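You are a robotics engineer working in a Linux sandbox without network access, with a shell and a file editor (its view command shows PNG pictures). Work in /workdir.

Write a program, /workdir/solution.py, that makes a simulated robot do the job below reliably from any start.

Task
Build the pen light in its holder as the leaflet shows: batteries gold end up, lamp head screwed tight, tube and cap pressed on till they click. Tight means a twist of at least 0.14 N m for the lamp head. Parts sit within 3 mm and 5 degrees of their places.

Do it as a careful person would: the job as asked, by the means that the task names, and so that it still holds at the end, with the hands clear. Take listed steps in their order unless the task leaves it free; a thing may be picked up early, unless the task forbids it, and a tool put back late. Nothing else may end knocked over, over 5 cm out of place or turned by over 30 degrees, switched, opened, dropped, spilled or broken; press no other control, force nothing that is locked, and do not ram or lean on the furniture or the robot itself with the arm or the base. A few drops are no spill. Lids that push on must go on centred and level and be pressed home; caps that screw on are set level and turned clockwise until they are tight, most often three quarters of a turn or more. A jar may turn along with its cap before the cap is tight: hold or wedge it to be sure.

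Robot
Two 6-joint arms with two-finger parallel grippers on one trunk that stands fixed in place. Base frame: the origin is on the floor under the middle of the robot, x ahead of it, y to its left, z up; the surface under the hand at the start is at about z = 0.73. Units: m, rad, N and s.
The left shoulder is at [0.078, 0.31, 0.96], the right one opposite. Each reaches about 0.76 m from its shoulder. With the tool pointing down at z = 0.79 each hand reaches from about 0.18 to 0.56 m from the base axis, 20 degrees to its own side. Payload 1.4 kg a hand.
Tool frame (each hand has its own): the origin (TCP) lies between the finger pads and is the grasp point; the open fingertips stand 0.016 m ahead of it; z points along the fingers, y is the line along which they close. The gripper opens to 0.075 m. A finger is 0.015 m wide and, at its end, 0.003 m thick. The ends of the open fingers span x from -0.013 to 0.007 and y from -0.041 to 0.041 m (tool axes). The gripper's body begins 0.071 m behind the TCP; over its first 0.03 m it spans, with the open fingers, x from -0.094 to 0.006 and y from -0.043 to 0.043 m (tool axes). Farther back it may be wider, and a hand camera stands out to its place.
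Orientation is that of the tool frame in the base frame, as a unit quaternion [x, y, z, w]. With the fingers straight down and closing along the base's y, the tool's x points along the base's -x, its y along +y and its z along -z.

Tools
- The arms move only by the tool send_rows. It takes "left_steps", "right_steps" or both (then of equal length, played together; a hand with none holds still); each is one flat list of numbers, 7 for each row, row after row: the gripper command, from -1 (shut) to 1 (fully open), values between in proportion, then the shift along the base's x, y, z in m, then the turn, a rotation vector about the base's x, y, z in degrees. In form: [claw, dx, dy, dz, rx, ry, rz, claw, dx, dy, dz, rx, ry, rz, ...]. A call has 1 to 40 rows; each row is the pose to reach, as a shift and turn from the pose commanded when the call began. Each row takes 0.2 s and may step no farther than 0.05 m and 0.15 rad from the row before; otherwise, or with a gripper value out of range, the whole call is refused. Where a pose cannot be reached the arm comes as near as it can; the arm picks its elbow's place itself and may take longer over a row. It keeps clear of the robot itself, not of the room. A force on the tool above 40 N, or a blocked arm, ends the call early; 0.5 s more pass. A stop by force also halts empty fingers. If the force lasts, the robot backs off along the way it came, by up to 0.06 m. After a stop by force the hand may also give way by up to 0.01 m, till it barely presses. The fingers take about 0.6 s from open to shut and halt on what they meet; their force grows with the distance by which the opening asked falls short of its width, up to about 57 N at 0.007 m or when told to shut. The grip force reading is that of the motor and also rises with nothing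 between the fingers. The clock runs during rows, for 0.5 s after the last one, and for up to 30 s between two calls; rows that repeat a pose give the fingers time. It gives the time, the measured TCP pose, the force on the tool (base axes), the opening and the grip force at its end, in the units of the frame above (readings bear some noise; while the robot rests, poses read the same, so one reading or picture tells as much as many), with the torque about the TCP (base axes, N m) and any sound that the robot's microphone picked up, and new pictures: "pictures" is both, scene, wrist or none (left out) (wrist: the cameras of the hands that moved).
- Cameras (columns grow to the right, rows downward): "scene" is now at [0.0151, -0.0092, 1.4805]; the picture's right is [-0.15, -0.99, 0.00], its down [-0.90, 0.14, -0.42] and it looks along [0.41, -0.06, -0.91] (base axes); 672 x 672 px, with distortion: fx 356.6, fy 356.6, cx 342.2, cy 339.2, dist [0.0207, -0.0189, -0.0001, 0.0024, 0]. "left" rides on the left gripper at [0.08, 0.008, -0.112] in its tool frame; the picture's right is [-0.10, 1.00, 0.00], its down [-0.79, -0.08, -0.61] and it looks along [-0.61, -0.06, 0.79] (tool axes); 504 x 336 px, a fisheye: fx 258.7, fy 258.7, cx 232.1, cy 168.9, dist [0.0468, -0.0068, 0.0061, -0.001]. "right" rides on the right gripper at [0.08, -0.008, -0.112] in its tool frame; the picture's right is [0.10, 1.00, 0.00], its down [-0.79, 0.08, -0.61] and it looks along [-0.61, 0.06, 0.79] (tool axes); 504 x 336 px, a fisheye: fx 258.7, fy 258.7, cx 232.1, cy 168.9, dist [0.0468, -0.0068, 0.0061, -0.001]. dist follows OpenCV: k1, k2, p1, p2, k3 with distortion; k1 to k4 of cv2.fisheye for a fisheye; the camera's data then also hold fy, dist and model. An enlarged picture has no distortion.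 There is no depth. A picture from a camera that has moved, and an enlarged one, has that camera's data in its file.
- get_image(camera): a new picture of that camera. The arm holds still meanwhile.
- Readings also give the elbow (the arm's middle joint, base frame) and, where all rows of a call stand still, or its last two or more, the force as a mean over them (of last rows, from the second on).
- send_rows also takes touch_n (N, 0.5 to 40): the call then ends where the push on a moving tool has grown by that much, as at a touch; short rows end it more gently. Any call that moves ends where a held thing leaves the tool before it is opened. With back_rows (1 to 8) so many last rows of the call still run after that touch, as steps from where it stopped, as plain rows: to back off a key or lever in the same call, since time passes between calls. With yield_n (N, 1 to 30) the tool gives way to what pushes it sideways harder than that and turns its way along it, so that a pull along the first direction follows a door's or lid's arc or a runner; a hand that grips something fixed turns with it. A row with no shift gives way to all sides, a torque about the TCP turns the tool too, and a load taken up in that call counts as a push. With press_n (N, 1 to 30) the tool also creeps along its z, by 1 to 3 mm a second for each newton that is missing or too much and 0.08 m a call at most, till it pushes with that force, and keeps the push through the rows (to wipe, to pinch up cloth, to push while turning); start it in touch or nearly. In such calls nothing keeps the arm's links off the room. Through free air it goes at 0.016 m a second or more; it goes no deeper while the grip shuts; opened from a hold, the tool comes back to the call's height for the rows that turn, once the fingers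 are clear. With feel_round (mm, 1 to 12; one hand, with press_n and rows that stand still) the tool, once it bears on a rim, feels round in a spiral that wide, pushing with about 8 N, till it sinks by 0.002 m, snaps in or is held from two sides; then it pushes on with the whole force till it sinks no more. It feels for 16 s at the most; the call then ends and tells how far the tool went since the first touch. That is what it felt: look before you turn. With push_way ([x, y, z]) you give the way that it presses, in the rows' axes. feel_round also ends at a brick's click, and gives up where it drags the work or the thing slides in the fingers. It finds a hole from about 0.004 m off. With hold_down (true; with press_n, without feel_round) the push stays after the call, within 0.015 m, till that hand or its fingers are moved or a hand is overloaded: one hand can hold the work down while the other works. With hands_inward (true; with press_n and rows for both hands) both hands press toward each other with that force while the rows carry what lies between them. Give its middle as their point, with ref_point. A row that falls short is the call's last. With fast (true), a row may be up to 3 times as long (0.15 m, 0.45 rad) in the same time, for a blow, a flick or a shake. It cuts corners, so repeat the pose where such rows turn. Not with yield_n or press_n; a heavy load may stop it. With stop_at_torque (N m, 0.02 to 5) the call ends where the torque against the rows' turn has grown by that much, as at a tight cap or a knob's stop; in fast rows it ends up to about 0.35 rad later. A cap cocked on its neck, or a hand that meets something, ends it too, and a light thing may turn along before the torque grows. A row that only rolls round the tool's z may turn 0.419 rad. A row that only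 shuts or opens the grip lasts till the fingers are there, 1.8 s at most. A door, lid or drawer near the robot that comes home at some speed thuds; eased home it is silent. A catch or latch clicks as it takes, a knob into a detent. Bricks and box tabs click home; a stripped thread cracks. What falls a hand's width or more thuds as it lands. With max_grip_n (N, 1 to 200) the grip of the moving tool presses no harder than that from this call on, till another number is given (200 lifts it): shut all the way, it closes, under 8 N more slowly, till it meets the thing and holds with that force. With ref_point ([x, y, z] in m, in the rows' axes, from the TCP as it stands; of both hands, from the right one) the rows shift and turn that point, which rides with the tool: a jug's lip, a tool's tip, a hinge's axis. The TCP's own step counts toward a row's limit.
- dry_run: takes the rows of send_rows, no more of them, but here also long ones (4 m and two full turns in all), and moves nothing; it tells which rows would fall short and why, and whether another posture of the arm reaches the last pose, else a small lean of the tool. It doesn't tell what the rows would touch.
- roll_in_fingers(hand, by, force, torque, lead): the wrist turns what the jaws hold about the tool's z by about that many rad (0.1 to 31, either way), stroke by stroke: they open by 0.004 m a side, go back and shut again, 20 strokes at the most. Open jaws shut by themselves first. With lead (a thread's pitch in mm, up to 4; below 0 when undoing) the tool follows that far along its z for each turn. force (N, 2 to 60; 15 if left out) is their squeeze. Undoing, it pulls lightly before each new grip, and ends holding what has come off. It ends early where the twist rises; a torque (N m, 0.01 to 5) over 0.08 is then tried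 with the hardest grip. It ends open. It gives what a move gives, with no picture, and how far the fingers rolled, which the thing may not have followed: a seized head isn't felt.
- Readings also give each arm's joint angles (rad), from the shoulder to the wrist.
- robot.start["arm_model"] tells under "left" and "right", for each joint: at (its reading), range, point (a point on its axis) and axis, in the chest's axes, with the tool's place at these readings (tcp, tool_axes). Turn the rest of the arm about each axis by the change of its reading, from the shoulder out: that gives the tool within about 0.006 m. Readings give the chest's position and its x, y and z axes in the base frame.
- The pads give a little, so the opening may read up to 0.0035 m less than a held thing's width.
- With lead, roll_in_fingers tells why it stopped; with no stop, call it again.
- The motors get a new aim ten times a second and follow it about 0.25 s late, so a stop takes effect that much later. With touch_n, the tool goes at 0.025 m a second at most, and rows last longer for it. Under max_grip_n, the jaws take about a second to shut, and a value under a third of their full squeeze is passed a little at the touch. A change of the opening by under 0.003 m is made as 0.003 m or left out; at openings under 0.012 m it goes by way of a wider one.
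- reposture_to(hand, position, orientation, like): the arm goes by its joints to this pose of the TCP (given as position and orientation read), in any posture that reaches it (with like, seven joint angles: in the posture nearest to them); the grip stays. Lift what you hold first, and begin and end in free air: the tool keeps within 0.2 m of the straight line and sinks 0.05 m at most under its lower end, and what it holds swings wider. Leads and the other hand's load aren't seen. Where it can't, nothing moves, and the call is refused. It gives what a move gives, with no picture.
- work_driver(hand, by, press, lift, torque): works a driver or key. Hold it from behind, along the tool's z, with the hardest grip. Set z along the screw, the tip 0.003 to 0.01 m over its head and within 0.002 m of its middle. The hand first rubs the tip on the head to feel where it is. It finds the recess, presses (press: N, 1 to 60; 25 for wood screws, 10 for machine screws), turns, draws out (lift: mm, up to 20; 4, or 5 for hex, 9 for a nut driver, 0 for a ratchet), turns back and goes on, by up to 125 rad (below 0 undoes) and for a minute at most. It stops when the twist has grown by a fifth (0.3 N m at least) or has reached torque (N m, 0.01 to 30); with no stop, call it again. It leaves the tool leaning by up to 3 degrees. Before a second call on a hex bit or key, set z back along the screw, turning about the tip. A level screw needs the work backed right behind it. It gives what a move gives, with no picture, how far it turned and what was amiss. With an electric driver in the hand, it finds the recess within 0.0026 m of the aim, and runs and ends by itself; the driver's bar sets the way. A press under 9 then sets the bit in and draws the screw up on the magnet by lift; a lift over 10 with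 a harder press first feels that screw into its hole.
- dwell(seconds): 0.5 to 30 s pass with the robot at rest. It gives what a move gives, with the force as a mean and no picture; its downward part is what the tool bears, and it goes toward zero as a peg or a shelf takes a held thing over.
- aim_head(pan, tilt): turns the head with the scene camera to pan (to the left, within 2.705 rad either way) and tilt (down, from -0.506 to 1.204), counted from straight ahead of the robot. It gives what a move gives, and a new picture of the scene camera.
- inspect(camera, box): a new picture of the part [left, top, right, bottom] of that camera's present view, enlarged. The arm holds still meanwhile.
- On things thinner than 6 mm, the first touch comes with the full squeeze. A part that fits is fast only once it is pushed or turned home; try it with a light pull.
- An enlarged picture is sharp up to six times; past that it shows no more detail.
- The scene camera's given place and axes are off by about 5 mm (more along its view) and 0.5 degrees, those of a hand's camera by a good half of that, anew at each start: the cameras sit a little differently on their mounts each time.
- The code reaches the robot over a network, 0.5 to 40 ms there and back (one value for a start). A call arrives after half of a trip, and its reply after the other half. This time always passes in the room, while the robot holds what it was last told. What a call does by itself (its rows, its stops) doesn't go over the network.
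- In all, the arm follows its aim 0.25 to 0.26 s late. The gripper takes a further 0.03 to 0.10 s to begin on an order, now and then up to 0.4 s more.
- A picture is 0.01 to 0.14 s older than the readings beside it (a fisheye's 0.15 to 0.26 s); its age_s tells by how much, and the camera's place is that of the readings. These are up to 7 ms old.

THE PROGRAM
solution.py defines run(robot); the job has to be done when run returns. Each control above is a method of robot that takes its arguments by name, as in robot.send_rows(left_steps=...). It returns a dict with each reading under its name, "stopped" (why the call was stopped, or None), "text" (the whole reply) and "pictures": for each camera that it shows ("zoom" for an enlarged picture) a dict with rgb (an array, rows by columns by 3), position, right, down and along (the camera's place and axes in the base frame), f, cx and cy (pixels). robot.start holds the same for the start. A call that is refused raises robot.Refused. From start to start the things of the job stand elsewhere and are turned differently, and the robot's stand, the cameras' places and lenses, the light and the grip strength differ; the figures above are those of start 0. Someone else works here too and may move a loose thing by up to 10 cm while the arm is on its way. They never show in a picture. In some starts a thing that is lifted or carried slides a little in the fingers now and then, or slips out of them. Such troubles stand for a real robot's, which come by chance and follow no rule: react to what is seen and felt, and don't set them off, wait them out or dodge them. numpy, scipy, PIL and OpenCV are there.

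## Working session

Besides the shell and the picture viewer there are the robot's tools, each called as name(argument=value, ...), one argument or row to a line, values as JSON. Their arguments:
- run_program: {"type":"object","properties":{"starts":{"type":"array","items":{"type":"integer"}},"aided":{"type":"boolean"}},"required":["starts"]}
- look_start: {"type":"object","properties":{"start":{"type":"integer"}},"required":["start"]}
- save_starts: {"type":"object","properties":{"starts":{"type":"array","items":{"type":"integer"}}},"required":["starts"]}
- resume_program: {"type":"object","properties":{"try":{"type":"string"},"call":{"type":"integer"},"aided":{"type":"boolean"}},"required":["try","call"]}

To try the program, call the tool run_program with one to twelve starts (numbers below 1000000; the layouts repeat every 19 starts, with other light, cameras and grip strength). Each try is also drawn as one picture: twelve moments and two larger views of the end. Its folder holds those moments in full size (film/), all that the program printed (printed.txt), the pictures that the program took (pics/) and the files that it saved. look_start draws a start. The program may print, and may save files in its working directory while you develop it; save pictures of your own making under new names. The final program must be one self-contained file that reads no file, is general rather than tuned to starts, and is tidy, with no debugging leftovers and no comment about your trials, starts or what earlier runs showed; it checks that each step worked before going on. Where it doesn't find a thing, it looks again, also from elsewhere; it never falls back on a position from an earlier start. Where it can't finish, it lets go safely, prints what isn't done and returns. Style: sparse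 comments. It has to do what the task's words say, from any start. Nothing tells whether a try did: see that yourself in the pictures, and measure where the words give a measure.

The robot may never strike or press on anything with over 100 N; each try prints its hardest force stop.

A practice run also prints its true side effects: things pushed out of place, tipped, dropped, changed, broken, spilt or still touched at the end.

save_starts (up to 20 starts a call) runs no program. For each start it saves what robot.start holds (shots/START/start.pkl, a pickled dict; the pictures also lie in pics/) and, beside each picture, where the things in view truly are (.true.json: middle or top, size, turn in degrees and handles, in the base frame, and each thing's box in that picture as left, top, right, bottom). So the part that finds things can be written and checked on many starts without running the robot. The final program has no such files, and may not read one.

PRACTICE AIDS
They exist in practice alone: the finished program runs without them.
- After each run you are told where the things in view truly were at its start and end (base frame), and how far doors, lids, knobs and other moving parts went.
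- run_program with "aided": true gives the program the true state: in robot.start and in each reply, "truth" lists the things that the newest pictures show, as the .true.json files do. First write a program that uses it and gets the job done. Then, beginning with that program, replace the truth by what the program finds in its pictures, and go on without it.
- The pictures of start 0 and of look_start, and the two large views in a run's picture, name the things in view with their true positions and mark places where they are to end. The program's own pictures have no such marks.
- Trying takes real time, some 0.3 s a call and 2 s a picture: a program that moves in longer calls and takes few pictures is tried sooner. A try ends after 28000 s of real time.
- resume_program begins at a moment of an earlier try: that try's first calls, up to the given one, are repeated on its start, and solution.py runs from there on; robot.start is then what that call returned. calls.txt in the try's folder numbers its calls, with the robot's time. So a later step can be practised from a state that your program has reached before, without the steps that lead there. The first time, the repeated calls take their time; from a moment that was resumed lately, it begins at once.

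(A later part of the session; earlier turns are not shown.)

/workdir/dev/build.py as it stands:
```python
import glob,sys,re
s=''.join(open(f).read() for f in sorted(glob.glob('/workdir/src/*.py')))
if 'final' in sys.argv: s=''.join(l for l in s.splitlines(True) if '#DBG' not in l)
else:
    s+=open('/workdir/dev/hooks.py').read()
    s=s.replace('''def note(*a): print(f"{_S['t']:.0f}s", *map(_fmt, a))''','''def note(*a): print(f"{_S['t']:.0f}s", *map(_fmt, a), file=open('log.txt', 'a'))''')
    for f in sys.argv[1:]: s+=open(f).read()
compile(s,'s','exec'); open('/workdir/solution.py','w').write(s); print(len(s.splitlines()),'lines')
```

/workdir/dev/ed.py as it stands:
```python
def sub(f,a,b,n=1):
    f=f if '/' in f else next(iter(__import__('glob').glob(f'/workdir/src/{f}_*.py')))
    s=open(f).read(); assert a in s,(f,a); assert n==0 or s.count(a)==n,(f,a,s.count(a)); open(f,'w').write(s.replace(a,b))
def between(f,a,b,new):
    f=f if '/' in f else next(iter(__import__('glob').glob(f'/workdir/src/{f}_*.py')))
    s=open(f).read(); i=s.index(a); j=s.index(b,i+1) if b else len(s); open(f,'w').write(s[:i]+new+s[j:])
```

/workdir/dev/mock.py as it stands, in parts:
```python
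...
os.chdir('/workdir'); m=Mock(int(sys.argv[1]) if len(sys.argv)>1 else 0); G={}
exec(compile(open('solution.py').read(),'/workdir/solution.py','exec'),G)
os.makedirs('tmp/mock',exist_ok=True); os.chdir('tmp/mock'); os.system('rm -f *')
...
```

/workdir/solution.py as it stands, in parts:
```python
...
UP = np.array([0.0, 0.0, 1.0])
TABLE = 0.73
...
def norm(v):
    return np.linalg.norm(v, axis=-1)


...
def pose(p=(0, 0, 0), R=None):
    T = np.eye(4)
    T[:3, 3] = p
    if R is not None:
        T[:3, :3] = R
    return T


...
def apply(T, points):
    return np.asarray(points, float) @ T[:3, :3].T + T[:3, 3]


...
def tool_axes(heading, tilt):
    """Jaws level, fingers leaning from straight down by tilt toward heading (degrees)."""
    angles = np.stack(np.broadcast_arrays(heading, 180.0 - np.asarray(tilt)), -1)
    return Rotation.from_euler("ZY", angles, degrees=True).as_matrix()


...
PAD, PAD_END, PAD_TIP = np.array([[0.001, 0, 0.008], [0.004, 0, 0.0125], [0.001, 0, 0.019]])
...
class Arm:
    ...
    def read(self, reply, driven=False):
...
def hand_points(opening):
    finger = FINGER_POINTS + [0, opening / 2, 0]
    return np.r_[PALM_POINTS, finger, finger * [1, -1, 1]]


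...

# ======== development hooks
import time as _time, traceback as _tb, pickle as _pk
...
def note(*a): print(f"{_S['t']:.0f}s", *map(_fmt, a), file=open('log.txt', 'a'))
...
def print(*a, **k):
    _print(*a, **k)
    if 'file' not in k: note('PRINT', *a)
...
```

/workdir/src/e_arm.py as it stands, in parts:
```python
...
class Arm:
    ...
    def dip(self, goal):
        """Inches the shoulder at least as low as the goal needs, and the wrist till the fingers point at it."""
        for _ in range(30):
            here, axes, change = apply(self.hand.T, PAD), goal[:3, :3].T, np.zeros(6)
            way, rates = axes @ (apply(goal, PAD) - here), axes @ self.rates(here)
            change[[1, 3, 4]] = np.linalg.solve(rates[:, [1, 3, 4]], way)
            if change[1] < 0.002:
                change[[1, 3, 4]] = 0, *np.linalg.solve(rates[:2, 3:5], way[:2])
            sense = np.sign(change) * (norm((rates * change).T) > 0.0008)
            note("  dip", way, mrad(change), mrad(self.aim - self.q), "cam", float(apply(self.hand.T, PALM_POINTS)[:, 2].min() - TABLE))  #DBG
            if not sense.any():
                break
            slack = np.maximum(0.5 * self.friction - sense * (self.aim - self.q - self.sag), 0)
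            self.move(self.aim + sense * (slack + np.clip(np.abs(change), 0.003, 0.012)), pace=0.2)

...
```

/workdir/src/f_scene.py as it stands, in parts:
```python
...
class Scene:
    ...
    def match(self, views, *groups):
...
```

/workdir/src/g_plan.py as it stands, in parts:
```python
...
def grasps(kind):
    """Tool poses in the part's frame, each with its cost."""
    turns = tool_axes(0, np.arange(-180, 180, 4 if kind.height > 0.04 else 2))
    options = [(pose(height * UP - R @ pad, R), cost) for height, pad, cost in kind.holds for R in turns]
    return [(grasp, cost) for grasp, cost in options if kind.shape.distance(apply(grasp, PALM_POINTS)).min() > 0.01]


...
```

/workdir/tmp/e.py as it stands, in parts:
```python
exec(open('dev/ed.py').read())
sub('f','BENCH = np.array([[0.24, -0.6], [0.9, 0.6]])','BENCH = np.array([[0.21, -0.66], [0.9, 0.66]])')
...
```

run_program(
  starts=[71,90,109,128],
)

```text
start 71: the program ran to its end; ended at 59 s after 35 calls; force stops 0; side effects: pen head is still touched; picture: runs/066_start71/film.png
truly, at the start (base frame, m): slim battery middle [0.489, 0.155, 0.757], turned -100.0 degrees; slim battery middle [0.482, 0.115, 0.757], turned -100.0 degrees; slim battery middle [0.475, 0.076, 0.757], turned -100.0 degrees; pink liner middle [0.624, -0.179, 0.78], turned -58.0 degrees; lamp head middle [0.741, -0.051, 0.748], turned 103.0 degrees; clear tube middle [0.359, -0.234, 0.747], turned 91.0 degrees; end cap middle [0.525, -0.177, 0.739], turned -89.0 degrees; battery block middle [0.482, 0.115, 0.739], turned -100.0 degrees; blue liner middle [0.49, -0.28, 0.79], turned -90.0 degrees; pen light grip middle [0.535, -0.05, 0.777], turned -90.0 degrees; small parcel middle [0.575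, -0.53, 0.76], turned 7.0 degrees; peg block middle [0.535, -0.28, 0.744], turned -90.0 degrees; small parcel middle [0.555, 0.42, 0.76], turned -6.0 degrees
truly, at the end (base frame, m): slim battery middle [0.489, 0.155, 0.757], turned -100.0 degrees; slim battery middle [0.482, 0.115, 0.757], turned -100.0 degrees; slim battery middle [0.475, 0.076, 0.757], turned -100.0 degrees; pink liner middle [0.624, -0.179, 0.78], turned -58.0 degrees; lamp head middle [0.357, -0.403, 0.783], turned 0.0 degrees; clear tube middle [0.359, -0.234, 0.747], turned 91.0 degrees; end cap middle [0.525, -0.177, 0.739], turned -89.0 degrees; blue liner middle [0.49, -0.28, 0.79], turned -90.0 degrees; peg block middle [0.535, -0.28, 0.744], turned -90.0 degrees; small parcel middle [0.575, -0.53, 0.76], turned 7.0 degrees; small parcel middle [0.555, 0.42, 0.76], turned -6.0 degrees; pen light grip middle [0.535, -0.05, 0.777], turned -90.0 degrees; battery block middle [0.482, 0.115, 0.739], turned -100.0 degrees; small parcel middle [0.785, -0.5, 0.76], turned -96.0 degrees
held

start 90: the program ran to its end; ended at 94 s after 62 calls; force stops 0; side effects: pen head is still touched; picture: runs/066_start90/film.png
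truly, at the start (base frame, m): slim battery middle [0.489, 0.155, 0.757], turned -100.0 degrees; slim battery middle [0.482, 0.115, 0.757], turned -100.0 degrees; slim battery middle [0.475, 0.076, 0.757], turned -100.0 degrees; pink liner middle [0.624, -0.179, 0.78], turned -58.0 degrees; lamp head middle [0.741, -0.051, 0.748], turned 103.0 degrees; clear tube middle [0.359, -0.234, 0.747], turned 91.0 degrees; end cap middle [0.525, -0.177, 0.739], turned -89.0 degrees; battery block middle [0.482, 0.115, 0.739], turned -100.0 degrees; blue liner middle [0.49, -0.28, 0.79], turned -90.0 degrees; pen light grip middle [0.535, -0.05, 0.777], turned -90.0 degrees; peg block middle [0.535, -0.28, 0.744], turned -90.0 degrees; small parcel middle [0.555, 0.42, 0.76], turned -6.0 degrees
truly, at the end (base frame, m): slim battery middle [0.489, 0.155, 0.757], turned -100.0 degrees; slim battery middle [0.482, 0.115, 0.757], turned -100.0 degrees; slim battery middle [0.475, 0.076, 0.757], turned -100.0 degrees; pink liner middle [0.624, -0.179, 0.78], turned -58.0 degrees; lamp head middle [0.357, -0.404, 0.783], turned 0.0 degrees; clear tube middle [0.359, -0.234, 0.747], turned 91.0 degrees; end cap middle [0.525, -0.177, 0.739], turned -89.0 degrees; blue liner middle [0.49, -0.28, 0.79], turned -90.0 degrees; peg block middle [0.535, -0.28, 0.744], turned -90.0 degrees; small parcel middle [0.575, -0.53, 0.76], turned 7.0 degrees; small parcel middle [0.555, 0.42, 0.76], turned -6.0 degrees; pen light grip middle [0.535, -0.05, 0.777], turned -90.0 degrees; battery block middle [0.482, 0.115, 0.739], turned -100.0 degrees; small parcel middle [0.785, -0.5, 0.76], turned -96.0 degrees
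held

start 109: the program ran to its end; ended at 56 s after 33 calls; force stops 0; side effects: pen head is still touched; picture: runs/066_start109/film.png
truly, at the start (base frame, m): slim battery middle [0.489, 0.155, 0.757], turned -100.0 degrees; slim battery middle [0.482, 0.115, 0.757], turned -100.0 degrees; slim battery middle [0.475, 0.076, 0.757], turned -100.0 degrees; pink liner middle [0.624, -0.179, 0.78], turned -58.0 degrees; lamp head middle [0.741, -0.051, 0.748], turned 103.0 degrees; clear tube middle [0.359, -0.234, 0.747], turned 91.0 degrees; end cap middle [0.525, -0.177, 0.739], turned -89.0 degrees; blue liner middle [0.49, -0.28, 0.79], turned -90.0 degrees; small parcel middle [0.555, 0.42, 0.76], turned -6.0 degrees; small parcel middle [0.575, -0.53, 0.76], turned 7.0 degrees; peg block middle [0.535, -0.28, 0.744], turned -90.0 degrees
truly, at the end (base frame, m): slim battery middle [0.489, 0.155, 0.757], turned -100.0 degrees; slim battery middle [0.482, 0.115, 0.757], turned -100.0 degrees; slim battery middle [0.475, 0.076, 0.757], turned -100.0 degrees; pink liner middle [0.624, -0.179, 0.78], turned -58.0 degrees; lamp head middle [0.368, -0.397, 0.783], turned 0.0 degrees; clear tube middle [0.359, -0.234, 0.747], turned 91.0 degrees; end cap middle [0.525, -0.177, 0.739], turned -89.0 degrees; blue liner middle [0.49, -0.28, 0.79], turned -90.0 degrees; peg block middle [0.535, -0.28, 0.744], turned -90.0 degrees; small parcel middle [0.575, -0.53, 0.76], turned 7.0 degrees; small parcel middle [0.555, 0.42, 0.76], turned -6.0 degrees; pen light grip middle [0.535, -0.05, 0.777], turned -90.0 degrees; battery block middle [0.482, 0.115, 0.739], turned -100.0 degrees; small parcel middle [0.785, -0.5, 0.76],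 turned -96.0 degrees
held

start 128: the program ran to its end; ended at 60 s after 35 calls; force stops 0; side effects: pen head is still touched; picture: runs/066_start128/film.png
truly, at the start (base frame, m): slim battery middle [0.489, 0.155, 0.757], turned -100.0 degrees; slim battery middle [0.482, 0.115, 0.757], turned -100.0 degrees; slim battery middle [0.475, 0.076, 0.757], turned -100.0 degrees; pink liner middle [0.624, -0.179, 0.78], turned -58.0 degrees; lamp head middle [0.741, -0.051, 0.748], turned 103.0 degrees; clear tube middle [0.359, -0.234, 0.747], turned 91.0 degrees; end cap middle [0.525, -0.177, 0.739], turned -89.0 degrees; battery block middle [0.482, 0.115, 0.739], turned -100.0 degrees; blue liner middle [0.49, -0.28, 0.79], turned -90.0 degrees; pen light grip middle [0.535, -0.05, 0.777], turned -90.0 degrees; small parcel middle [0.575, -0.53, 0.76], turned 7.0 degrees; peg block middle [0.535, -0.28, 0.744], turned -90.0 degrees; small parcel middle [0.555, 0.42, 0.76], turned -6.0 degrees
truly, at the end (base frame, m): slim battery middle [0.489, 0.155, 0.757], turned -100.0 degrees; slim battery middle [0.482, 0.115, 0.757], turned -100.0 degrees; slim battery middle [0.475, 0.076, 0.757], turned -100.0 degrees; pink liner middle [0.624, -0.179, 0.78], turned -58.0 degrees; lamp head middle [0.363, -0.398, 0.781], turned 0.0 degrees; clear tube middle [0.359, -0.234, 0.747], turned 91.0 degrees; end cap middle [0.525, -0.177, 0.739], turned -89.0 degrees; blue liner middle [0.49, -0.28, 0.79], turned -90.0 degrees; peg block middle [0.535, -0.28, 0.744], turned -90.0 degrees; small parcel middle [0.575, -0.53, 0.76], turned 7.0 degrees; small parcel middle [0.555, 0.42, 0.76], turned -6.0 degrees; pen light grip middle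 [0.535, -0.05, 0.777], turned -90.0 degrees; battery block middle [0.482, 0.115, 0.739], turned -100.0 degrees; small parcel middle [0.785, -0.5, 0.76], turned -96.0 degrees
held
```

```bash
cd /workdir && for s in 71 90 109 128; do echo == $s; f=$(ls -d runs/*_start$s | tail -1)/log.txt; grep -c " dip" $f; grep -B1 "grasp err" $f | cut -c1-120 | sed 's/, / /g'; grep "PLAN\|width\|PRINT" $f; done
```

```text
== 71
6
42s   dip [0.3 0.1 -2.0] [0 0 0 1 1 0] [2 20 2 25 9 12] cam 3.7mm
42s grasp error [-1.8 -0.6 0.8 -0.2 1.0 0.6]
11s PLAN lamp head right 12.6 62 [538, -43, 815] right 9.3 62 [360, -382, 749]
45s width 28.4mm
== 90
30
75s   dip [-3.4 -0.0 -3.4] [0 0 0 -14 -1 0] [-2 24 4 -23 -8 -7] cam 1.8mm
76s grasp error [-2.7 -1.0 2.7 -0.1 0.8 0.1]
11s PLAN lamp head right 12.5 62 [538, -45, 815] right 9.3 62 [360, -382, 749]
79s width 28.6mm
== 109
3
41s   dip [0.4 0.6 0.3] [0 0 0 2 4 0] [0 27 -2 14 -14 12] cam 6.2mm
41s grasp error [-0.0 0.3 -0.5 0.3 0.6 2.5]
10s PLAN lamp head right 12.3 62 [527, -51, 815] right 9.0 62 [360, -382, 749]
44s width 28.3mm
== 128
3
42s   dip [0.0 0.3 -2.6] [0 0 0 0 2 0] [-5 11 10 -14 -16 10] cam 3.1mm
42s grasp error [-2.2 -0.3 1.3 -0.1 1.0 -0.5]
11s PLAN lamp head right 17.0 62 [534, -54, 815] right 13.7 62 [360, -382, 749]
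45s width 28.3mm
```

```bash
cd /workdir && grep " dip" runs/066_start90/log.txt | sed 's/, / /g' | awk '{print $3,$9,$15}' | tr -d '[]' | paste -sd'|' | cut -c1-500; python3 - <<'EOF'
exec(open('/workdir/solution.py').read().split('# ======== development hooks')[0].replace('note(','(lambda *a:0)('))
for t in (60,62,64):
    R=tool_axes(0,t); T=pose((TABLE+0.031)*UP-R@PAD_END,R)
    p=apply(T,hand_points(0.058)); d=np.minimum(0.001+0.07*norm(p-apply(T,PAD_END)),0.016); print(t,((p[:,2]-TABLE+0.003)/d).min())
EOF
```

```text
14.6 14 -20|6.0 5 11|6.0 6 16|4.5 4 23|4.5 4 27|-2.2 -9 27|-3.6 -14 -13|-3.0 -12 -17|3.4 14 -9|-2.3 -9 24|-2.3 -9 -18|1.9 8 -10|1.7 7 13|1.7 7 22|-1.0 -4 23|1.7 7 -15|-1.5 -6 18|-1.5 -6 -16|-1.0 -4 -22|2.5 10 -10|2.5 10 20|2.0 8 28|2.0 8 36|2.0 8 44|2.0 8 52|2.0 8 60|1.8 7 67|-10.4 -42 13|-7.9 -32 -22|-3.4 -14 -23
60 1.2619796756823174
62 0.8110782225089942
64 0.36253713605786786
```

```bash
cd /workdir && f=runs/061_start28/log.txt; awk '{t=$1+0} t>=1330 && t<=1900' $f | grep -E "PLAN|depth|PRINT|in hand|pressed|seated|TRUE" | cut -c1-140 | sed 's/mm//g'
```

```text
1350s depth 8.3 7.6 [0.5 0.1 0.0] [0.6 -0.2]
1355s depth 72.8 71.2 [1.5 -0.7 0.0] [0.3 -0.4]
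1382s seated True [1.1 -0.3 8.1] [0.1 -0.0]
1382s TRUE tube [535, 50, 889] y69 t0 iner [536, 50, 890] y7 t0 cap [400, 211, 739] y71 t0
1382s PLAN end cap right 0.2 48 [541, 43, 934] -
1422s in hand [-0.5 0.1 0.2 -0.4 -0.6 0.4]
1467s depth -0.1 2.7 [-0.0 0.4 0.0] [-0.3 0.7]
1499s depth -0.2 2.1 [-0.1 -1.7 0.0] [-0.6 1.2]
1550s depth 1.9 1.0 [0.8 0.7 0.0] [-1.7 -0.9]
1613s depth 2.3 -0.4 [0.6 -0.0 0.0] [-0.9 0.2]
1649s depth 0.2 0.9 [0.3 -0.2 0.0] [-1.1 1.0]
1685s depth -0.1 0.6 [-0.2 0.0 0.0] [-0.6 0.7]
1688s PRINT Looking again: the end cap doesn't go in.
1733s PLAN end cap right 0.2 48 [543, 45, 934] -
1764s in hand [0.0 0.0 0.3 -0.2 -0.6 0.2]
1804s depth 3.8 5.8 [0.3 0.0 0.0] [0.9 0.2]
1808s pressed 10 [2.1 1.3 7.5]
1812s pressed 14 [2.9 1.9 7.1]
1817s pressed 18 [1.5 4.5 6.7]
1840s seated True [-0.4 0.0 100.9] [-0.3 0.1]
1840s TRUE tube [535, 50, 889] y69 t0 iner [536, 50, 890] y10 t0 cap [535, 50, 942] y47 t0
1840s PRINT The pen light is built.
```

```bash
cd /workdir && python3 - <<'EOF'
exec(open('dev/ed.py').read())
sub('g','4 if kind.height > 0.04 else 2))','4 if kind.height > 0.04 else 1.5))')
sub('e','''        for _ in range(30):
            here, axes, change''','''        for within in np.linspace(0.0007, 0.0025, 30):
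            here, axes, change''')
sub('e','(norm((rates * change).T) > 0.0008)','(norm((rates * change).T) > within)')
EOF
cat > dev/ins <<'EOF'
#!/usr/bin/env python3
# ins KIND RUNGLOB... : depth history of each insertion
import sys,glob,re
for g in sys.argv[2:]:
  for d in sorted(glob.glob(f'/workdir/runs/{g}*')):
    out=[];cur=None
    try: L=open(d+'/log.txt').read().split('\n')
    except: continue
    for l in L:
        if 'PLAN' in l: cur=sys.argv[1] in l; out+=['|'+(re.findall(r'(left|right) [\d.]+ (-?\d+)',l) or [('?','')])[0][1]+':']*cur
        m=re.match(r'\d+s depth (\S+?)(mm)? (\S+?)(mm)? ',l)
        if m and cur: out.append(f'{float(m[1]):.0f}/{float(m[3]):.0f}')
    if out: print(d.split('/')[-1],' '.join(out))
EOF
chmod +x dev/ins; dev/ins cap 05[4-9] 06; dev/t 28 1440 1500
```

```text
054_start10 |28: 5/6 |80: 10/11
054_start13 |28: 6/6 |28: 9/10
054_start15 |56: |52: 4/5
055_start12 |48: 8/7 |48: 7/5 |48: 8/8
055_start15 |56: |52: -1/-2 8/8 |-132: |88: 7/7
055_start18 |48: -0/0 8/9 |48: 8/9 |48: -0/-0 8/8
055_start19 |48: 7/7 |20: 3/3
055_start22 |48: 0/1 3/3 |48: 5/7 |48: 9/10
056_start11 |24: -1/-0 -0/0 5/6 |24: 7/7
056_start17 |48: 9/8 |80: 8/9
056_start23 |48: 6/6 |48: 5/6 |84: 5/5
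056_start24 |48: 7/7 |48: 7/5
056_start25 |28: 8/9 |48: 6/6
056_start8 |48: 10/10 |48: 7/9 |48: 8/8 |48: 5/6
061_start20 |48: 2/0 9/8 |48: 8/8 |48: 9/7
061_start21 |48: 6/6
061_start26 |48: -0/-1 9/10 |28: -0/-1 6/7
061_start28 |48: 10/10 |48: -0/3 -0/2 2/1 2/-0 0/1 -0/1 |48: 4/6
061_start35 |48: 8/7 |48: 6/6 |80: 6/6
1440s [-0.4 -0.3] 13.1 0.20 | [-0.8 -0.6] 15.7 0.20 | [-0.8 -0.6] 15.7 0.20
1453s v114 rl cap 1.00/53 0.93/153 0.97/104 0.94/143 [1.9 0.4 2.9] | [0.4 -0.7] 12.8 0.30 | [0.1 -0.3] 12.8 0.40
1458s v115 rl cap 1.00/53 0.95/153 0.98/104 0.92/145 [0.0 -0.1 0.0] | [0.1 -0.4] 12.8 0.40
1467s v116 rl cap 1.00/53 0.97/96 0.65/103 0.91/119 [-0.6 -0.4 -2.9] * | depth -0.1 2.7 [-0.0 0.4 0.0] [-0.3 0.7]
1471s v117 rl cap 1.00/53 0.93/145 0.94/104 0.92/141 [0.6 -0.1 2.1] | [-1.1 1.3] 22.1 0.90 | [0.2 2.1] 5.7 0.20 | [0.7 1.4] 5.8 0.30 | [0.3 0.2] 6.6 0.40
1486s v118 rl cap 1.00/53 0.97/145 0.97/104 0.93/141 [-2.2 1.4 -1.8] | [-1.7 1.8] 8.4 0.40 | [-0.3 0.1] 8.5 0.90
1490s v119 rl cap 1.00/53 0.95/145 0.98/104 0.95/141 [0.2 0.4 0.3] | [-0.2 0.4] 8.3 0.90
1499s v120 rl cap 0.72/50 0.81/103 0.84/103 0.77/147 [4.9 7.0 -3.6] * | depth -0.2 2.1 [-0.1 -1.7 0.0] [-0.6 1.2]
```

```bash
cd /workdir && dev/t 28 1500 1690 | cut -c1-330 | grep -B1 depth | grep -v '^--'; W=500 dev/m2 28:115 28:116 28:119 28:120
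```

```text
1536s v124 rl cap 0.73/52 0.90/187 0.91/104 0.90/144 [0.4 -0.2 0.0] | [0.2 -0.6] 8.3 1.30
1550s v125 rl cap 0.75/52 0.89/127 0.87/79 0.97/117 [1.4 1.4 1.0] * | depth 1.9 1.0 [0.8 0.7 0.0] [-1.7 -0.9]
1602s v131 rl cap 1.00/53 0.92/187 0.96/104 0.92/142 [-0.6 -0.5 -0.8] | [-0.5 -0.4] 14.3 1.00
1613s v132 rl cap 1.00/53 0.98/130 0.78/104 0.98/106 [2.2 1.5 2.6] * | depth 2.3 -0.4 [0.6 -0.0 0.0] [-0.9 0.2]
1642s v135 rl cap 1.00/54 0.89/225 0.99/104 0.92/142 [-1.1 -0.6 -2.3] | [-0.5 -0.2] 9.9 0.50
1649s v136 rl cap 1.00/54 0.92/180 0.90/104 0.84/148 [1.1 0.7 -0.8] * | depth 0.2 0.9 [0.3 -0.2 0.0] [-1.1 1.0]
1677s v139 rl cap 1.00/54 0.90/228 0.97/104 0.86/169 [-0.1 0.2 -0.0] | [-0.0 -0.0] 12.3 0.20
1685s v140 rl cap 1.00/54 0.94/141 0.83/104 0.84/148 [0.5 0.2 -0.6] * | depth -0.1 0.6 [-0.2 0.0 0.0] [-0.6 0.7] | PRINT Looking again: the end cap doesn't go in.
```

View /workdir/tmp/a.png

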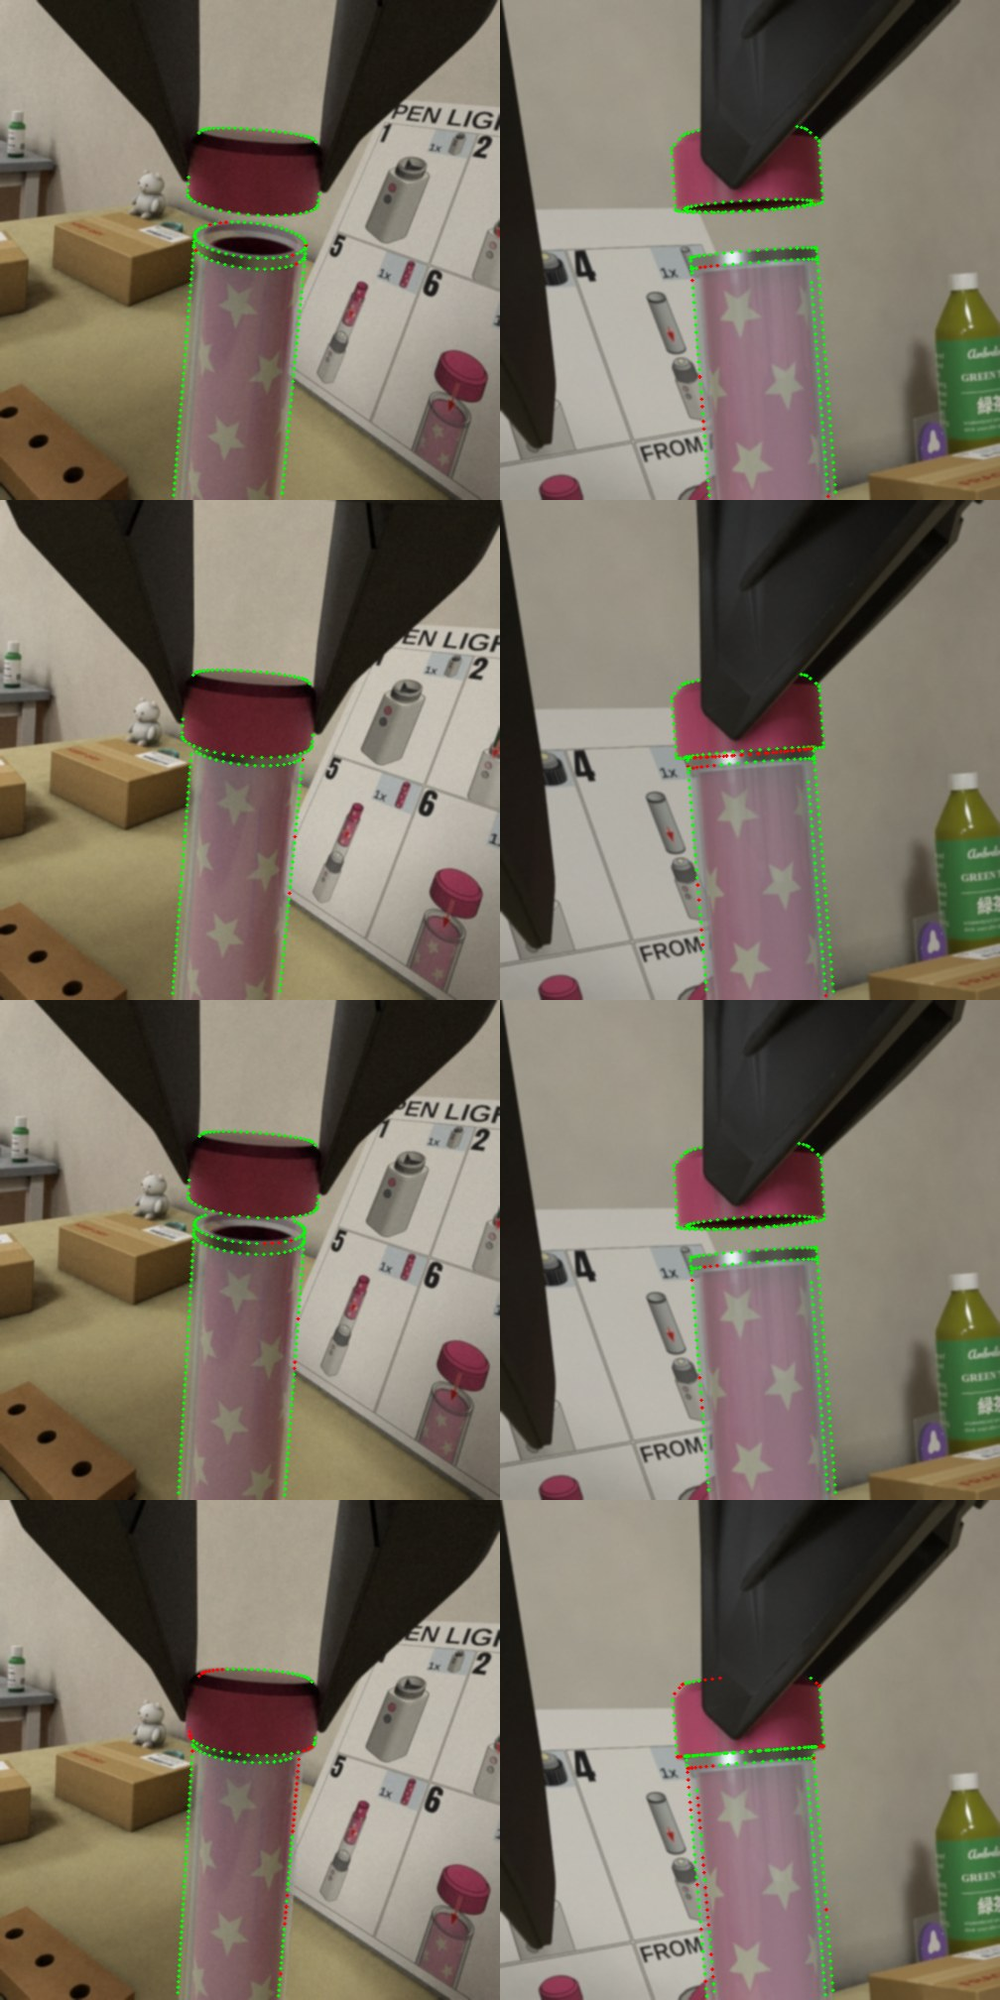

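```bash
cd /workdir && python3 dev/build.py
```

```text
1929 lines
```

run_program(
  starts=[21,33,27,29,30,31,32,34],
  aided=true,
)

```text
start 21: the program ran to its end; ended at 1760 s after 824 calls; force stops 0; side effects: none; picture: runs/067_start21/film.png
truly, at the start (base frame, m): slim battery middle [0.459, 0.2, 0.757], turned -81.0 degrees; slim battery middle [0.466, 0.16, 0.757], turned -81.0 degrees; slim battery middle [0.472, 0.121, 0.757], turned -81.0 degrees; pink liner middle [0.642, -0.197, 0.78], turned 102.0 degrees; lamp head middle [0.639, 0.11, 0.748], turned 146.0 degrees; clear tube middle [0.551, 0.131, 0.747], turned 11.0 degrees; end cap middle [0.363, 0.077, 0.739], turned 20.0 degrees; battery block middle [0.466, 0.16, 0.739], turned -81.0 degrees; pen light grip middle [0.535, 0.0, 0.777], turned -90.0 degrees; blue liner middle [0.49, -0.23, 0.79], turned -90.0 degrees; peg block middle [0.535, -0.23, 0.744], turned -90.0 degrees
truly, at the end (base frame, m): slim battery middle [0.53, 0.007, 0.803], turned -112.0 degrees; slim battery middle [0.53, -0.007, 0.803], turned -101.0 degrees; slim battery middle [0.543, -0.001, 0.803], turned -86.0 degrees; pink liner middle [0.534, 0.002, 0.89], turned 165.0 degrees; lamp head middle [0.535, 0.0, 0.827], turned 146.0 degrees; clear tube middle [0.535, 0.0, 0.889], turned 165.0 degrees; end cap middle [0.535, 0.0, 0.942], turned 11.0 degrees; blue liner middle [0.49, -0.23, 0.79], turned -90.0 degrees; small parcel middle [0.555, 0.47, 0.76], turned -6.0 degrees; battery block middle [0.468, 0.159, 0.739], turned -82.0 degrees; small parcel middle [0.575, -0.48, 0.76], turned 7.0 degrees; peg block middle [0.535, -0.23, 0.744], turned -90.0 degrees
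Looking again: the battery slipped out of the fingers.
Looking again: the end cap slipped out of the fingers.
The pen light is built.

start 33: the program ran to its end; ended at 1428 s after 669 calls; force stops 0; side effects: none; picture: runs/067_start33/film.png
truly, at the start (base frame, m): slim battery middle [0.489, 0.155, 0.757], turned -100.0 degrees; slim battery middle [0.482, 0.115, 0.757], turned -100.0 degrees; slim battery middle [0.475, 0.076, 0.757], turned -100.0 degrees; pink liner middle [0.624, -0.179, 0.78], turned -58.0 degrees; lamp head middle [0.741, -0.051, 0.748], turned 103.0 degrees; clear tube middle [0.359, -0.234, 0.747], turned 91.0 degrees; end cap middle [0.525, -0.177, 0.739], turned -89.0 degrees; battery block middle [0.482, 0.115, 0.739], turned -100.0 degrees; blue liner middle [0.49, -0.28, 0.79], turned -90.0 degrees; pen light grip middle [0.535, -0.05, 0.777], turned -90.0 degrees; small parcel middle [0.575, -0.53, 0.76], turned 7.0 degrees; peg block middle [0.535, -0.28, 0.744], turned -90.0 degrees; small parcel middle [0.555, 0.42, 0.76], turned -6.0 degrees
truly, at the end (base frame, m): slim battery middle [0.543, -0.052, 0.803], turned -108.0 degrees; slim battery middle [0.53, -0.056, 0.803], turned -123.0 degrees; slim battery middle [0.531, -0.043, 0.803], turned -109.0 degrees; pink liner middle [0.534, -0.049, 0.89], turned -31.0 degrees; lamp head middle [0.535, -0.05, 0.827], turned 97.0 degrees; clear tube middle [0.535, -0.05, 0.889], turned -91.0 degrees; end cap middle [0.535, -0.05, 0.942], turned -84.0 degrees; blue liner middle [0.49, -0.28, 0.79], turned -90.0 degrees; small parcel middle [0.555, 0.42, 0.76], turned -6.0 degrees; peg block middle [0.535, -0.28, 0.744], turned -90.0 degrees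; small parcel middle [0.575, -0.53, 0.76], turned 7.0 degrees; battery block middle [0.48, 0.114, 0.739], turned -98.0 degrees
The pen light is built.

start 27: the program ran to its end; ended at 1554 s after 727 calls; force stops 0; side effects: pen cap is still touched; picture: runs/067_start27/film.png
truly, at the start (base frame, m): slim battery middle [0.399, 0.156, 0.757], turned -52.0 degrees; slim battery middle [0.423, 0.125, 0.757], turned -52.0 degrees; slim battery middle [0.448, 0.093, 0.757], turned -52.0 degrees; pink liner middle [0.685, -0.092, 0.78], turned 57.0 degrees; lamp head middle [0.623, -0.203, 0.748], turned 30.0 degrees; clear tube middle [0.483, -0.172, 0.747], turned 175.0 degrees; end cap middle [0.413, -0.019, 0.739], turned 171.0 degrees; battery block middle [0.423, 0.125, 0.739], turned -52.0 degrees; blue liner middle [0.49, -0.28, 0.79], turned -90.0 degrees; pen light grip middle [0.535, -0.05, 0.777], turned -90.0 degrees; peg block middle [0.535, -0.28, 0.744], turned -90.0 degrees; small parcel middle [0.555, 0.42, 0.76], turned -6.0 degrees
truly, at the end (base frame, m): slim battery middle [0.543, -0.05, 0.803], turned -95.0 degrees; slim battery middle [0.53, -0.043, 0.803], turned -69.0 degrees; slim battery middle [0.531, -0.057, 0.803], turned -80.0 degrees; pink liner middle [0.685, -0.092, 0.78], turned 57.0 degrees; lamp head middle [0.535, -0.05, 0.827], turned 58.0 degrees; clear tube middle [0.535, -0.05, 0.89], turned 138.0 degrees; end cap middle [0.524, -0.016, 0.997], turned -171.0 degrees; pen light grip middle [0.535, -0.05, 0.777], turned -90.0 degrees; battery block middle [0.422, 0.123, 0.739], turned -54.0 degrees; blue liner middle [0.49, -0.28, 0.79], turned -90.0 degrees; small parcel middle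 [0.555, 0.42, 0.76], turned -6.0 degrees; peg block middle [0.535, -0.28, 0.744], turned -90.0 degrees; leaflet middle [0.913, -0.105, 0.863], turned -88.0 degrees
Looking again: the right arm: stopped in row 24 (right hand): the arm was blocked; the commanded pose is now the measured one.
Stopped: the right arm: stopped in row 25 (right hand): the arm was blocked; the commanded pose is now the measured one. Not fitted: clear tube, pink liner, end cap.

start 29: the program ran to its end; ended at 1498 s after 700 calls; force stops 0; side effects: none; picture: runs/067_start29/film.png
truly, at the start (base frame, m): slim battery middle [0.476, 0.083, 0.757], turned -124.0 degrees; slim battery middle [0.453, 0.05, 0.757], turned -124.0 degrees; slim battery middle [0.431, 0.017, 0.757], turned -124.0 degrees; pink liner middle [0.465, -0.112, 0.78], turned 31.0 degrees; lamp head middle [0.687, 0.029, 0.748], turned 9.0 degrees; clear tube middle [0.655, -0.085, 0.747], turned 23.0 degrees; end cap middle [0.463, -0.254, 0.739], turned 160.0 degrees; battery block middle [0.453, 0.05, 0.739], turned -124.0 degrees; blue liner middle [0.49, -0.38, 0.79], turned -90.0 degrees; peg block middle [0.535, -0.38, 0.744], turned -90.0 degrees; small parcel middle [0.555, 0.32, 0.76], turned -6.0 degrees; pen light grip middle [0.535, -0.15, 0.777], turned -90.0 degrees; small parcel middle [0.575, -0.63, 0.76], turned 7.0 degrees
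truly, at the end (base frame, m): slim battery middle [0.529, -0.144, 0.803], turned -149.0 degrees; slim battery middle [0.542, -0.151, 0.803], turned -150.0 degrees; slim battery middle [0.531, -0.157, 0.803], turned -26.0 degrees; pink liner middle [0.535, -0.151, 0.89], turned 64.0 degrees; lamp head middle [0.535, -0.15, 0.827], turned -10.0 degrees; clear tube middle [0.535, -0.15, 0.889], turned -175.0 degrees; end cap middle [0.535, -0.15, 0.942], turned 172.0 degrees; blue liner middle [0.49, -0.38, 0.79], turned -90.0 degrees; peg block middle [0.535, -0.38, 0.744], turned -90.0 degrees; small parcel middle [0.555, 0.32, 0.76], turned -6.0 degrees; pen light grip middle [0.535, -0.15, 0.777], turned -91.0 degrees; small parcel middle [0.575, -0.63, 0.76], turned 7.0 degrees
Looking again: the battery slipped out of the fingers.
Looking again: the battery slipped out of the fingers.
The pen light is built.

start 30: the program ran to its end; ended at 1619 s after 767 calls; force stops 0; side effects: none; picture: runs/067_start30/film.png
truly, at the start (base frame, m): slim battery middle [0.467, 0.094, 0.757], turned -84.0 degrees; slim battery middle [0.471, 0.054, 0.757], turned -84.0 degrees; slim battery middle [0.475, 0.014, 0.757], turned -84.0 degrees; pink liner middle [0.331, -0.199, 0.78], turned -33.0 degrees; lamp head middle [0.642, -0.092, 0.748], turned -157.0 degrees; clear tube middle [0.501, -0.072, 0.747], turned -72.0 degrees; end cap middle [0.432, -0.221, 0.739], turned 120.0 degrees; pen light grip middle [0.535, -0.15, 0.777], turned -90.0 degrees; small parcel middle [0.555, 0.32, 0.76], turned -6.0 degrees; blue liner middle [0.49, -0.38, 0.79], turned -90.0 degrees; battery block middle [0.471, 0.054, 0.739], turned -84.0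 degrees; peg block middle [0.535, -0.38, 0.744], turned -90.0 degrees
truly, at the end (base frame, m): slim battery middle [0.544, -0.151, 0.803], turned -131.0 degrees; slim battery middle [0.53, -0.157, 0.803], turned -91.0 degrees; slim battery middle [0.532, -0.144, 0.803], turned -109.0 degrees; pink liner middle [0.535, -0.149, 0.89], turned 5.0 degrees; lamp head middle [0.535, -0.15, 0.827], turned 164.0 degrees; clear tube middle [0.535, -0.15, 0.889], turned -25.0 degrees; end cap middle [0.535, -0.15, 0.942], turned 147.0 degrees; blue liner middle [0.49, -0.38, 0.79], turned -90.0 degrees; peg block middle [0.535, -0.38, 0.744], turned -90.0 degrees; small parcel middle [0.555, 0.32, 0.76], turned -6.0 degrees; pen light grip middle [0.535, -0.15, 0.777], turned -90.0 degrees; small parcel middle [0.575, -0.63, 0.76], turned 7.0 degrees
The pen light is built.

start 31: the program ran to its end; ended at 1690 s after 791 calls; force stops 0; side effects: none; picture: runs/067_start31/film.png
truly, at the start (base frame, m): slim battery middle [0.496, 0.13, 0.757], turned -86.0 degrees; slim battery middle [0.499, 0.09, 0.757], turned -86.0 degrees; slim battery middle [0.501, 0.05, 0.757], turned -86.0 degrees; pink liner middle [0.569, -0.167, 0.78], turned 65.0 degrees; lamp head middle [0.37, 0.162, 0.748], turned -135.0 degrees; clear tube middle [0.661, 0.148, 0.747], turned -105.0 degrees; end cap middle [0.436, 0.086, 0.739], turned 87.0 degrees; pen light grip middle [0.535, -0.05, 0.777], turned -90.0 degrees; blue liner middle [0.49, -0.28, 0.79], turned -90.0 degrees; battery block middle [0.499, 0.09, 0.739], turned -86.0 degrees; peg block middle [0.535, -0.28, 0.744], turned -90.0 degrees; small parcel middle [0.555, 0.42, 0.76],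 turned -6.0 degrees
truly, at the end (base frame, m): slim battery middle [0.543, -0.05, 0.803], turned -94.0 degrees; slim battery middle [0.532, -0.058, 0.803], turned -118.0 degrees; slim battery middle [0.531, -0.044, 0.803], turned -89.0 degrees; pink liner middle [0.536, -0.05, 0.89], turned 93.0 degrees; lamp head middle [0.535, -0.05, 0.827], turned -163.0 degrees; clear tube middle [0.535, -0.05, 0.889], turned -177.0 degrees; end cap middle [0.535, -0.05, 0.942], turned 85.0 degrees; blue liner middle [0.49, -0.28, 0.79], turned -90.0 degrees; small parcel middle [0.555, 0.42, 0.76], turned -6.0 degrees; peg block middle [0.535, -0.28, 0.744], turned -90.0 degrees; small parcel middle [0.575, -0.53, 0.76], turned 7.0 degrees; battery block middle [0.498, 0.088, 0.739], turned -86.0 degrees
The pen light is built.

start 32: the program ran to its end; ended at 1732 s after 831 calls; force stops 0; side effects: none; picture: runs/067_start32/film.png
truly, at the start (base frame, m): slim battery middle [0.436, 0.072, 0.757], turned -73.0 degrees; slim battery middle [0.448, 0.034, 0.757], turned -73.0 degrees; slim battery middle [0.46, -0.004, 0.757], turned -73.0 degrees; pink liner middle [0.484, -0.267, 0.78], turned 175.0 degrees; lamp head middle [0.675, -0.002, 0.748], turned -102.0 degrees; clear tube middle [0.626, -0.22, 0.747], turned -153.0 degrees; end cap middle [0.463, -0.1, 0.739], turned 19.0 degrees; battery block middle [0.448, 0.034, 0.739], turned -73.0 degrees; blue liner middle [0.49, -0.38, 0.79], turned -90.0 degrees; small parcel middle [0.555, 0.32, 0.76], turned -6.0 degrees; peg block middle [0.535, -0.38, 0.744], turned -90.0 degrees; pen light grip middle [0.535, -0.15, 0.777], turned -90.0 degrees; small parcel middle [0.575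, -0.63, 0.76], turned 7.0 degrees
truly, at the end (base frame, m): slim battery middle [0.542, -0.151, 0.803], turned -65.0 degrees; slim battery middle [0.529, -0.144, 0.803], turned -122.0 degrees; pink liner middle [0.536, -0.15, 0.89], turned -171.0 degrees; lamp head middle [0.535, -0.15, 0.827], turned -119.0 degrees; clear tube middle [0.535, -0.15, 0.889], turned -52.0 degrees; end cap middle [0.535, -0.15, 0.942], turned 31.0 degrees; blue liner middle [0.49, -0.38, 0.79], turned -90.0 degrees; small parcel middle [0.555, 0.32, 0.76], turned -6.0 degrees; peg block middle [0.535, -0.38, 0.744], turned -90.0 degrees; pen light grip middle [0.535, -0.15, 0.777], turned -90.0 degrees
Looking again: the clear tube is not where it was.
The pen light is built.

start 34: the program ran to its end; ended at 1401 s after 635 calls; force stops 0; side effects: none; picture: runs/067_start34/film.png
truly, at the start (base frame, m): slim battery middle [0.509, 0.19, 0.757], turned -53.0 degrees; slim battery middle [0.534, 0.158, 0.757], turned -53.0 degrees; slim battery middle [0.558, 0.126, 0.757], turned -53.0 degrees; pink liner middle [0.722, -0.109, 0.78], turned 36.0 degrees; lamp head middle [0.546, 0.312, 0.748], turned -45.0 degrees; clear tube middle [0.437, 0.012, 0.747], turned -30.0 degrees; end cap middle [0.623, -0.121, 0.739], turned 118.0 degrees; blue liner middle [0.59, -0.23, 0.79], turned -90.0 degrees
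truly, at the end (base frame, m): slim battery middle [0.644, -0.001, 0.803], turned -71.0 degrees; slim battery middle [0.632, 0.006, 0.803], turned -54.0 degrees; slim battery middle [0.63, -0.007, 0.803], turned -79.0 degrees; pink liner middle [0.634, 0.0, 0.89], turned 50.0 degrees; lamp head middle [0.635, 0.0, 0.827], turned -81.0 degrees; clear tube middle [0.635, 0.0, 0.889], turned 165.0 degrees; end cap middle [0.635, 0.0, 0.942], turned 159.0 degrees; blue liner middle [0.59, -0.23, 0.79], turned -90.0 degrees; battery block middle [0.532, 0.159, 0.739], turned -53.0 degrees; small parcel middle [0.655, 0.47, 0.76], turned -6.0 degrees
The pen light is built.
```

```bash
cd /workdir; dev/t 27 1380 1560 | cut -c1-260; dev/u 067 | cut -c1-900
```

```text
1380s [0.2 -0.5] 5.3 1.00 | grasp error [-0.1 -0.5 -0.5 0.6 -0.7 1.0] | width 39.0
1389s v111 l cap 0.74/54 [1.9 -2.6 -2.0] * | in hand [-0.5 -0.2 4.2 -0.2 3.3 0.2]
1397s vantage right 2.87 60.2 48
1403s v112 lr cap 1.00/58 0.85/196 0.93/106 0.90/173 [4.5 3.8 1.0] | [8.8 5.4] 21.9 4.20 | [-0.2 -0.1] 10.5 0.20
1413s v113 lr cap 0.98/59 0.82/216 0.95/106 0.87/169 [0.6 1.2 0.5] * | [0.4 0.7] 10.0 0.30 | [0.2 0.4] 10.0 0.20
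1418s v114 lr cap 0.98/59 0.82/217 0.94/106 0.89/169 [-0.2 -0.1 0.0] * | [0.1 0.2] 10.0 0.20
1429s v115 lr cap 0.98/59 0.81/151 0.91/106 0.91/117 [-0.3 0.4 -1.4] | depth 3.6 5.0 [-0.3 -0.2 0.0] [0.1 0.3] | pressed 3 [1.2 -0.7 10.8]
1451s v116 l tube 0.76/475 1.00/68 [-0.3 -0.7 0.2] * 
1451s v117 r tube 0.81/485 1.00/68 [1.1 0.6 -0.5] * 
1451s v118 s tube 0.89/489 0.74/68 [-0.5 -0.4 -0.1] | seated True [-0.4 -0.2 102.4] [-0.5 0.1]
1453s vantage left 2.80 0.12 324
1460s vantage right 2.90 63.3 54
1466s v119 l head 0.84/151 1.00/116 [0.3 -1.0 0.3] * 
1466s v120 r head 0.86/152 1.00/116 [-1.1 0.9 -0.7] | GAUGE [-0.6 -0.2 126.7]
1466s v121 llrr head 0.58/103 0.00/20 0.00/20 1.00/116 0.65/104 0.00/20 0.00/20 1.00/116 [-0.3 0.3 0.1] * | GAUGE [-0.9 -0.5 126.6] TRUE tube [536, -50, 890] y137 t0 cap [536, -50, 945] y177 t0
1493s v122 r cap 0.89/242 [0.2 -1.3 -0.1] 
1497s v123 r cap 0.96/68 [0.4 -0.7 0.9] | [-1.1 -0.8] 4.5 0.20 | [1.7 0.8] 0.6 0.40 | [-0.8 -0.5] 5.4 0.40 | grasp error [-0.7 -0.5 -0.2 -0.1 0.3 -0.1] | width 38.7
1517s v124 r cap 1.00/51 [-0.1 -0.1 -1.1] | in hand [1.6 -0.1 0.4 -0.0 0.4 0.0] | TEXT stopped in row 24 (right hand): the arm was blocked; the coanded pose is now the measured one | rebased [0, -24, 19, -28, 0, 0] | PRINT Looking again: the right arm: stopped

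067_start21 12s bat L 0.0 40: <the battery slipped out of the fingers.> g0/0/.0 NOT[7.5 0.0 -40.0] 321s head L 0.0 33: d5.7 f0.08 tw15:0.24>0.30 0.27 0.44 ok[-12.0] 775s tube L 2.1 84: d4.0 ok[24.7] 873s cap R 0.2 48: d1.8 d8.9 ok[100.8] H125.0 t180 off 1086s tube - L 0.5 -96: 1141s tube L 0.0 76: d6.2 ok[24.7] 1239s cap L 0.2 48: !v108l d5.5 ok[102.2] H126.4 t0 <the end cap slipped out of the fingers.> off F14 ok[22.1] 1482s liner R 1.2 48: d7.2 d70.0 ok[8.3] 1592s cap - R 5.4 -131: 1664s cap R 0.0 72: d5.1 F18 ok[100.8] <The pen light is built.> 1758s
067_start27 281s head R 0.0 29: m10 d5.8 f0.03 tw15:0.20>0.16 0.26 0.30 0.27 0.68 ok[-11.8] 779s tube R 4.5 80 L 1.4 120: 858s tube R 0.0 72: d1.4 d6.4 ok[24.8] 981s cap L 0.2 48: d3.9(6.1) ok[100.9] H125.1 t180 off 1199s tube - R 0.5 -100: 1259s tube L 0.0 72: d3.6(5.9) ok[24.8] 1358s cap L 0.2 48: d3.6 ok[102.4] H126.6 t0 {stopped in row 24 (right hand): the arm was blocked; the commanded pos} <the right arm: stopped in row 24 (right hand): the arm was blocked; the commanded pose is > {stopped in row 26 (right hand): the arm was blocked; the commanded pos} {stopped in row 25 (right hand): the arm was blocked; the commanded pos} {stopped in row 26 (right hand): the arm was blocked; the commanded pos} <Stopped: the right arm: stopped in row 25 (right hand): the arm was blocked; the commanded> 1554s
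067_start29 11s bat R 0.0 44: <the battery slipped out of the fingers.> g0/0/.0 NOT[7.5 0.0 -40.0] 239s bat - R 4.9 128: 306s bat L 1.4 84: <the battery slipped out of the fingers.> g1/.96/.0 NOT[-3.8 -6.5 -40.0] 414s head L 1.5 51: d5.5 f0.06 tw15:0.28>0.21 0.34 ok[-12.0] 847s tube R 9.8 -68 L 3.1 -44: 919s tube R 0.0 72: d6.2 ok[24.8] 1014s cap R 0.1 26: d2.1 d10.2 ok[102.9] H126.5 t0 off F10 ok[24.0] 1276s liner R 0.2 36: m10 d12.9(10.8) d70.3 ok[7.6] 1390s cap R 0.1 26: m11 d7.0 F10 ok[100.9] <The pen light is built.> 1496s
067_start30 265s head R 0.1 42: d5.9 f0.11 tw15:0.31>0.19 0.45 ok[-11.9] 708s tube R 2.5 -64: d6.6 ok[24.9] 804s cap R 0.1 24: d5.8 ok[100.8] H124.9 t180 off 987s tube - L 0.5 -96: 1050s tube L 0.0 80: d5.0 ok[24.8] 1130s cap L 0.0 78: d7.7 ok[102.1] H126.6 t0 off F18 ok[24.0] 1357s liner R 0.1 36: d-0.5(3.0) d-0.8(-3.2) m11 d7.7 d70.4 ok[7.3] 1519s cap L 0.0 78: d7.9 F18 ok[100.7] <The pen light is built.> 1617s
067_start31 312s head R 0.0 33: d5.8 f0.06 tw15:0.30>0.08 0.29 0.27 0.37 ok[-12.0] 750s tube L 7.5 -52 L 0.7 124: 807s tube L 0.0 76: d6.4 ok[24.7] 883s cap R 0.2 48: d6.6 ok[100.7] H124.9 t180 off 1050s tube - L 0.5 -100: 1108s tube L 0.0 76: d4.3 ok[24.7] 1201s cap L 0.2 48: d11.1 ok[102.3] H126.4 t0 off F18 ok[24.0] 1439s liner R 0.8 44: m17 d11.2 d70.7 ok[7.5] 1586s cap L 0.2 48: d6.6 F18 ok[100.8] <The pen light is built.> 1688s
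067_start32 349s head L 0.1 50: d5.7 f0.09 tw15:0.09>0.17 0.19 0.24 0.27 0.30 0.56 ok[-11.8] 795s tube R 6.2 84 R 2.2 -100: !v56r <the clear tube is not where it was.> 820s tube R 4.9 60: d6.6 ok[24.9] 932s cap R 0.2 48: d7.5 ok[100.8] H124.9 t180 off 1106s tube - L 0.5 -96: 1171s tube L 0.0 80: d6.6 ok[24.9] 1264s cap L 0.0 81: d6.5 ok[102.2] H126.6 t0 off F14 ok[23.9] 1500s liner R 0.7 40: d4.1 d58.0 d68.3 ok[7.6] 1599s cap R 0.2 29: m13 d7.0 F14 ok[100.8] <The pen light is built.> 1731s
067_start33 275s head R 14.1 61 R 10.8 61: 339s head R 0.0 69: d6.0 f0.07 tw15:0.31>0.26 0.30 0.31 0.55 ok[-12.0] 801s tube R 2.5 -60: d6.5 ok[24.4] 909s cap L 0.2 48: d5.4 ok[102.2] H126.4 t0 off F14 ok[23.8] 1156s liner R 0.8 44: d11.6 d73.9 ok[6.5] 1284s cap L 0.2 48: m11 d-0.1 d6.3 F18 ok[100.8] <The pen light is built.> 1427s
067_start34 298s head L 0.0 47: m11 d5.8 f0.08 tw15:0.29>0.24 0.57 ok[-11.8] 773s tube L 0.0 80: d6.4 ok[24.9] 869s cap R 6.4 54: d7.1 ok[102.3] H126.2 t0 off F18 ok[22.3] 1121s liner R 2.5 68: d-1.2 d-0.8 d7.7 d72.0 !v102r ok[7.0] 1302s cap L 0.0 82: d8.8 F18 ok[100.9] <The pen light is built.> 1400s
```

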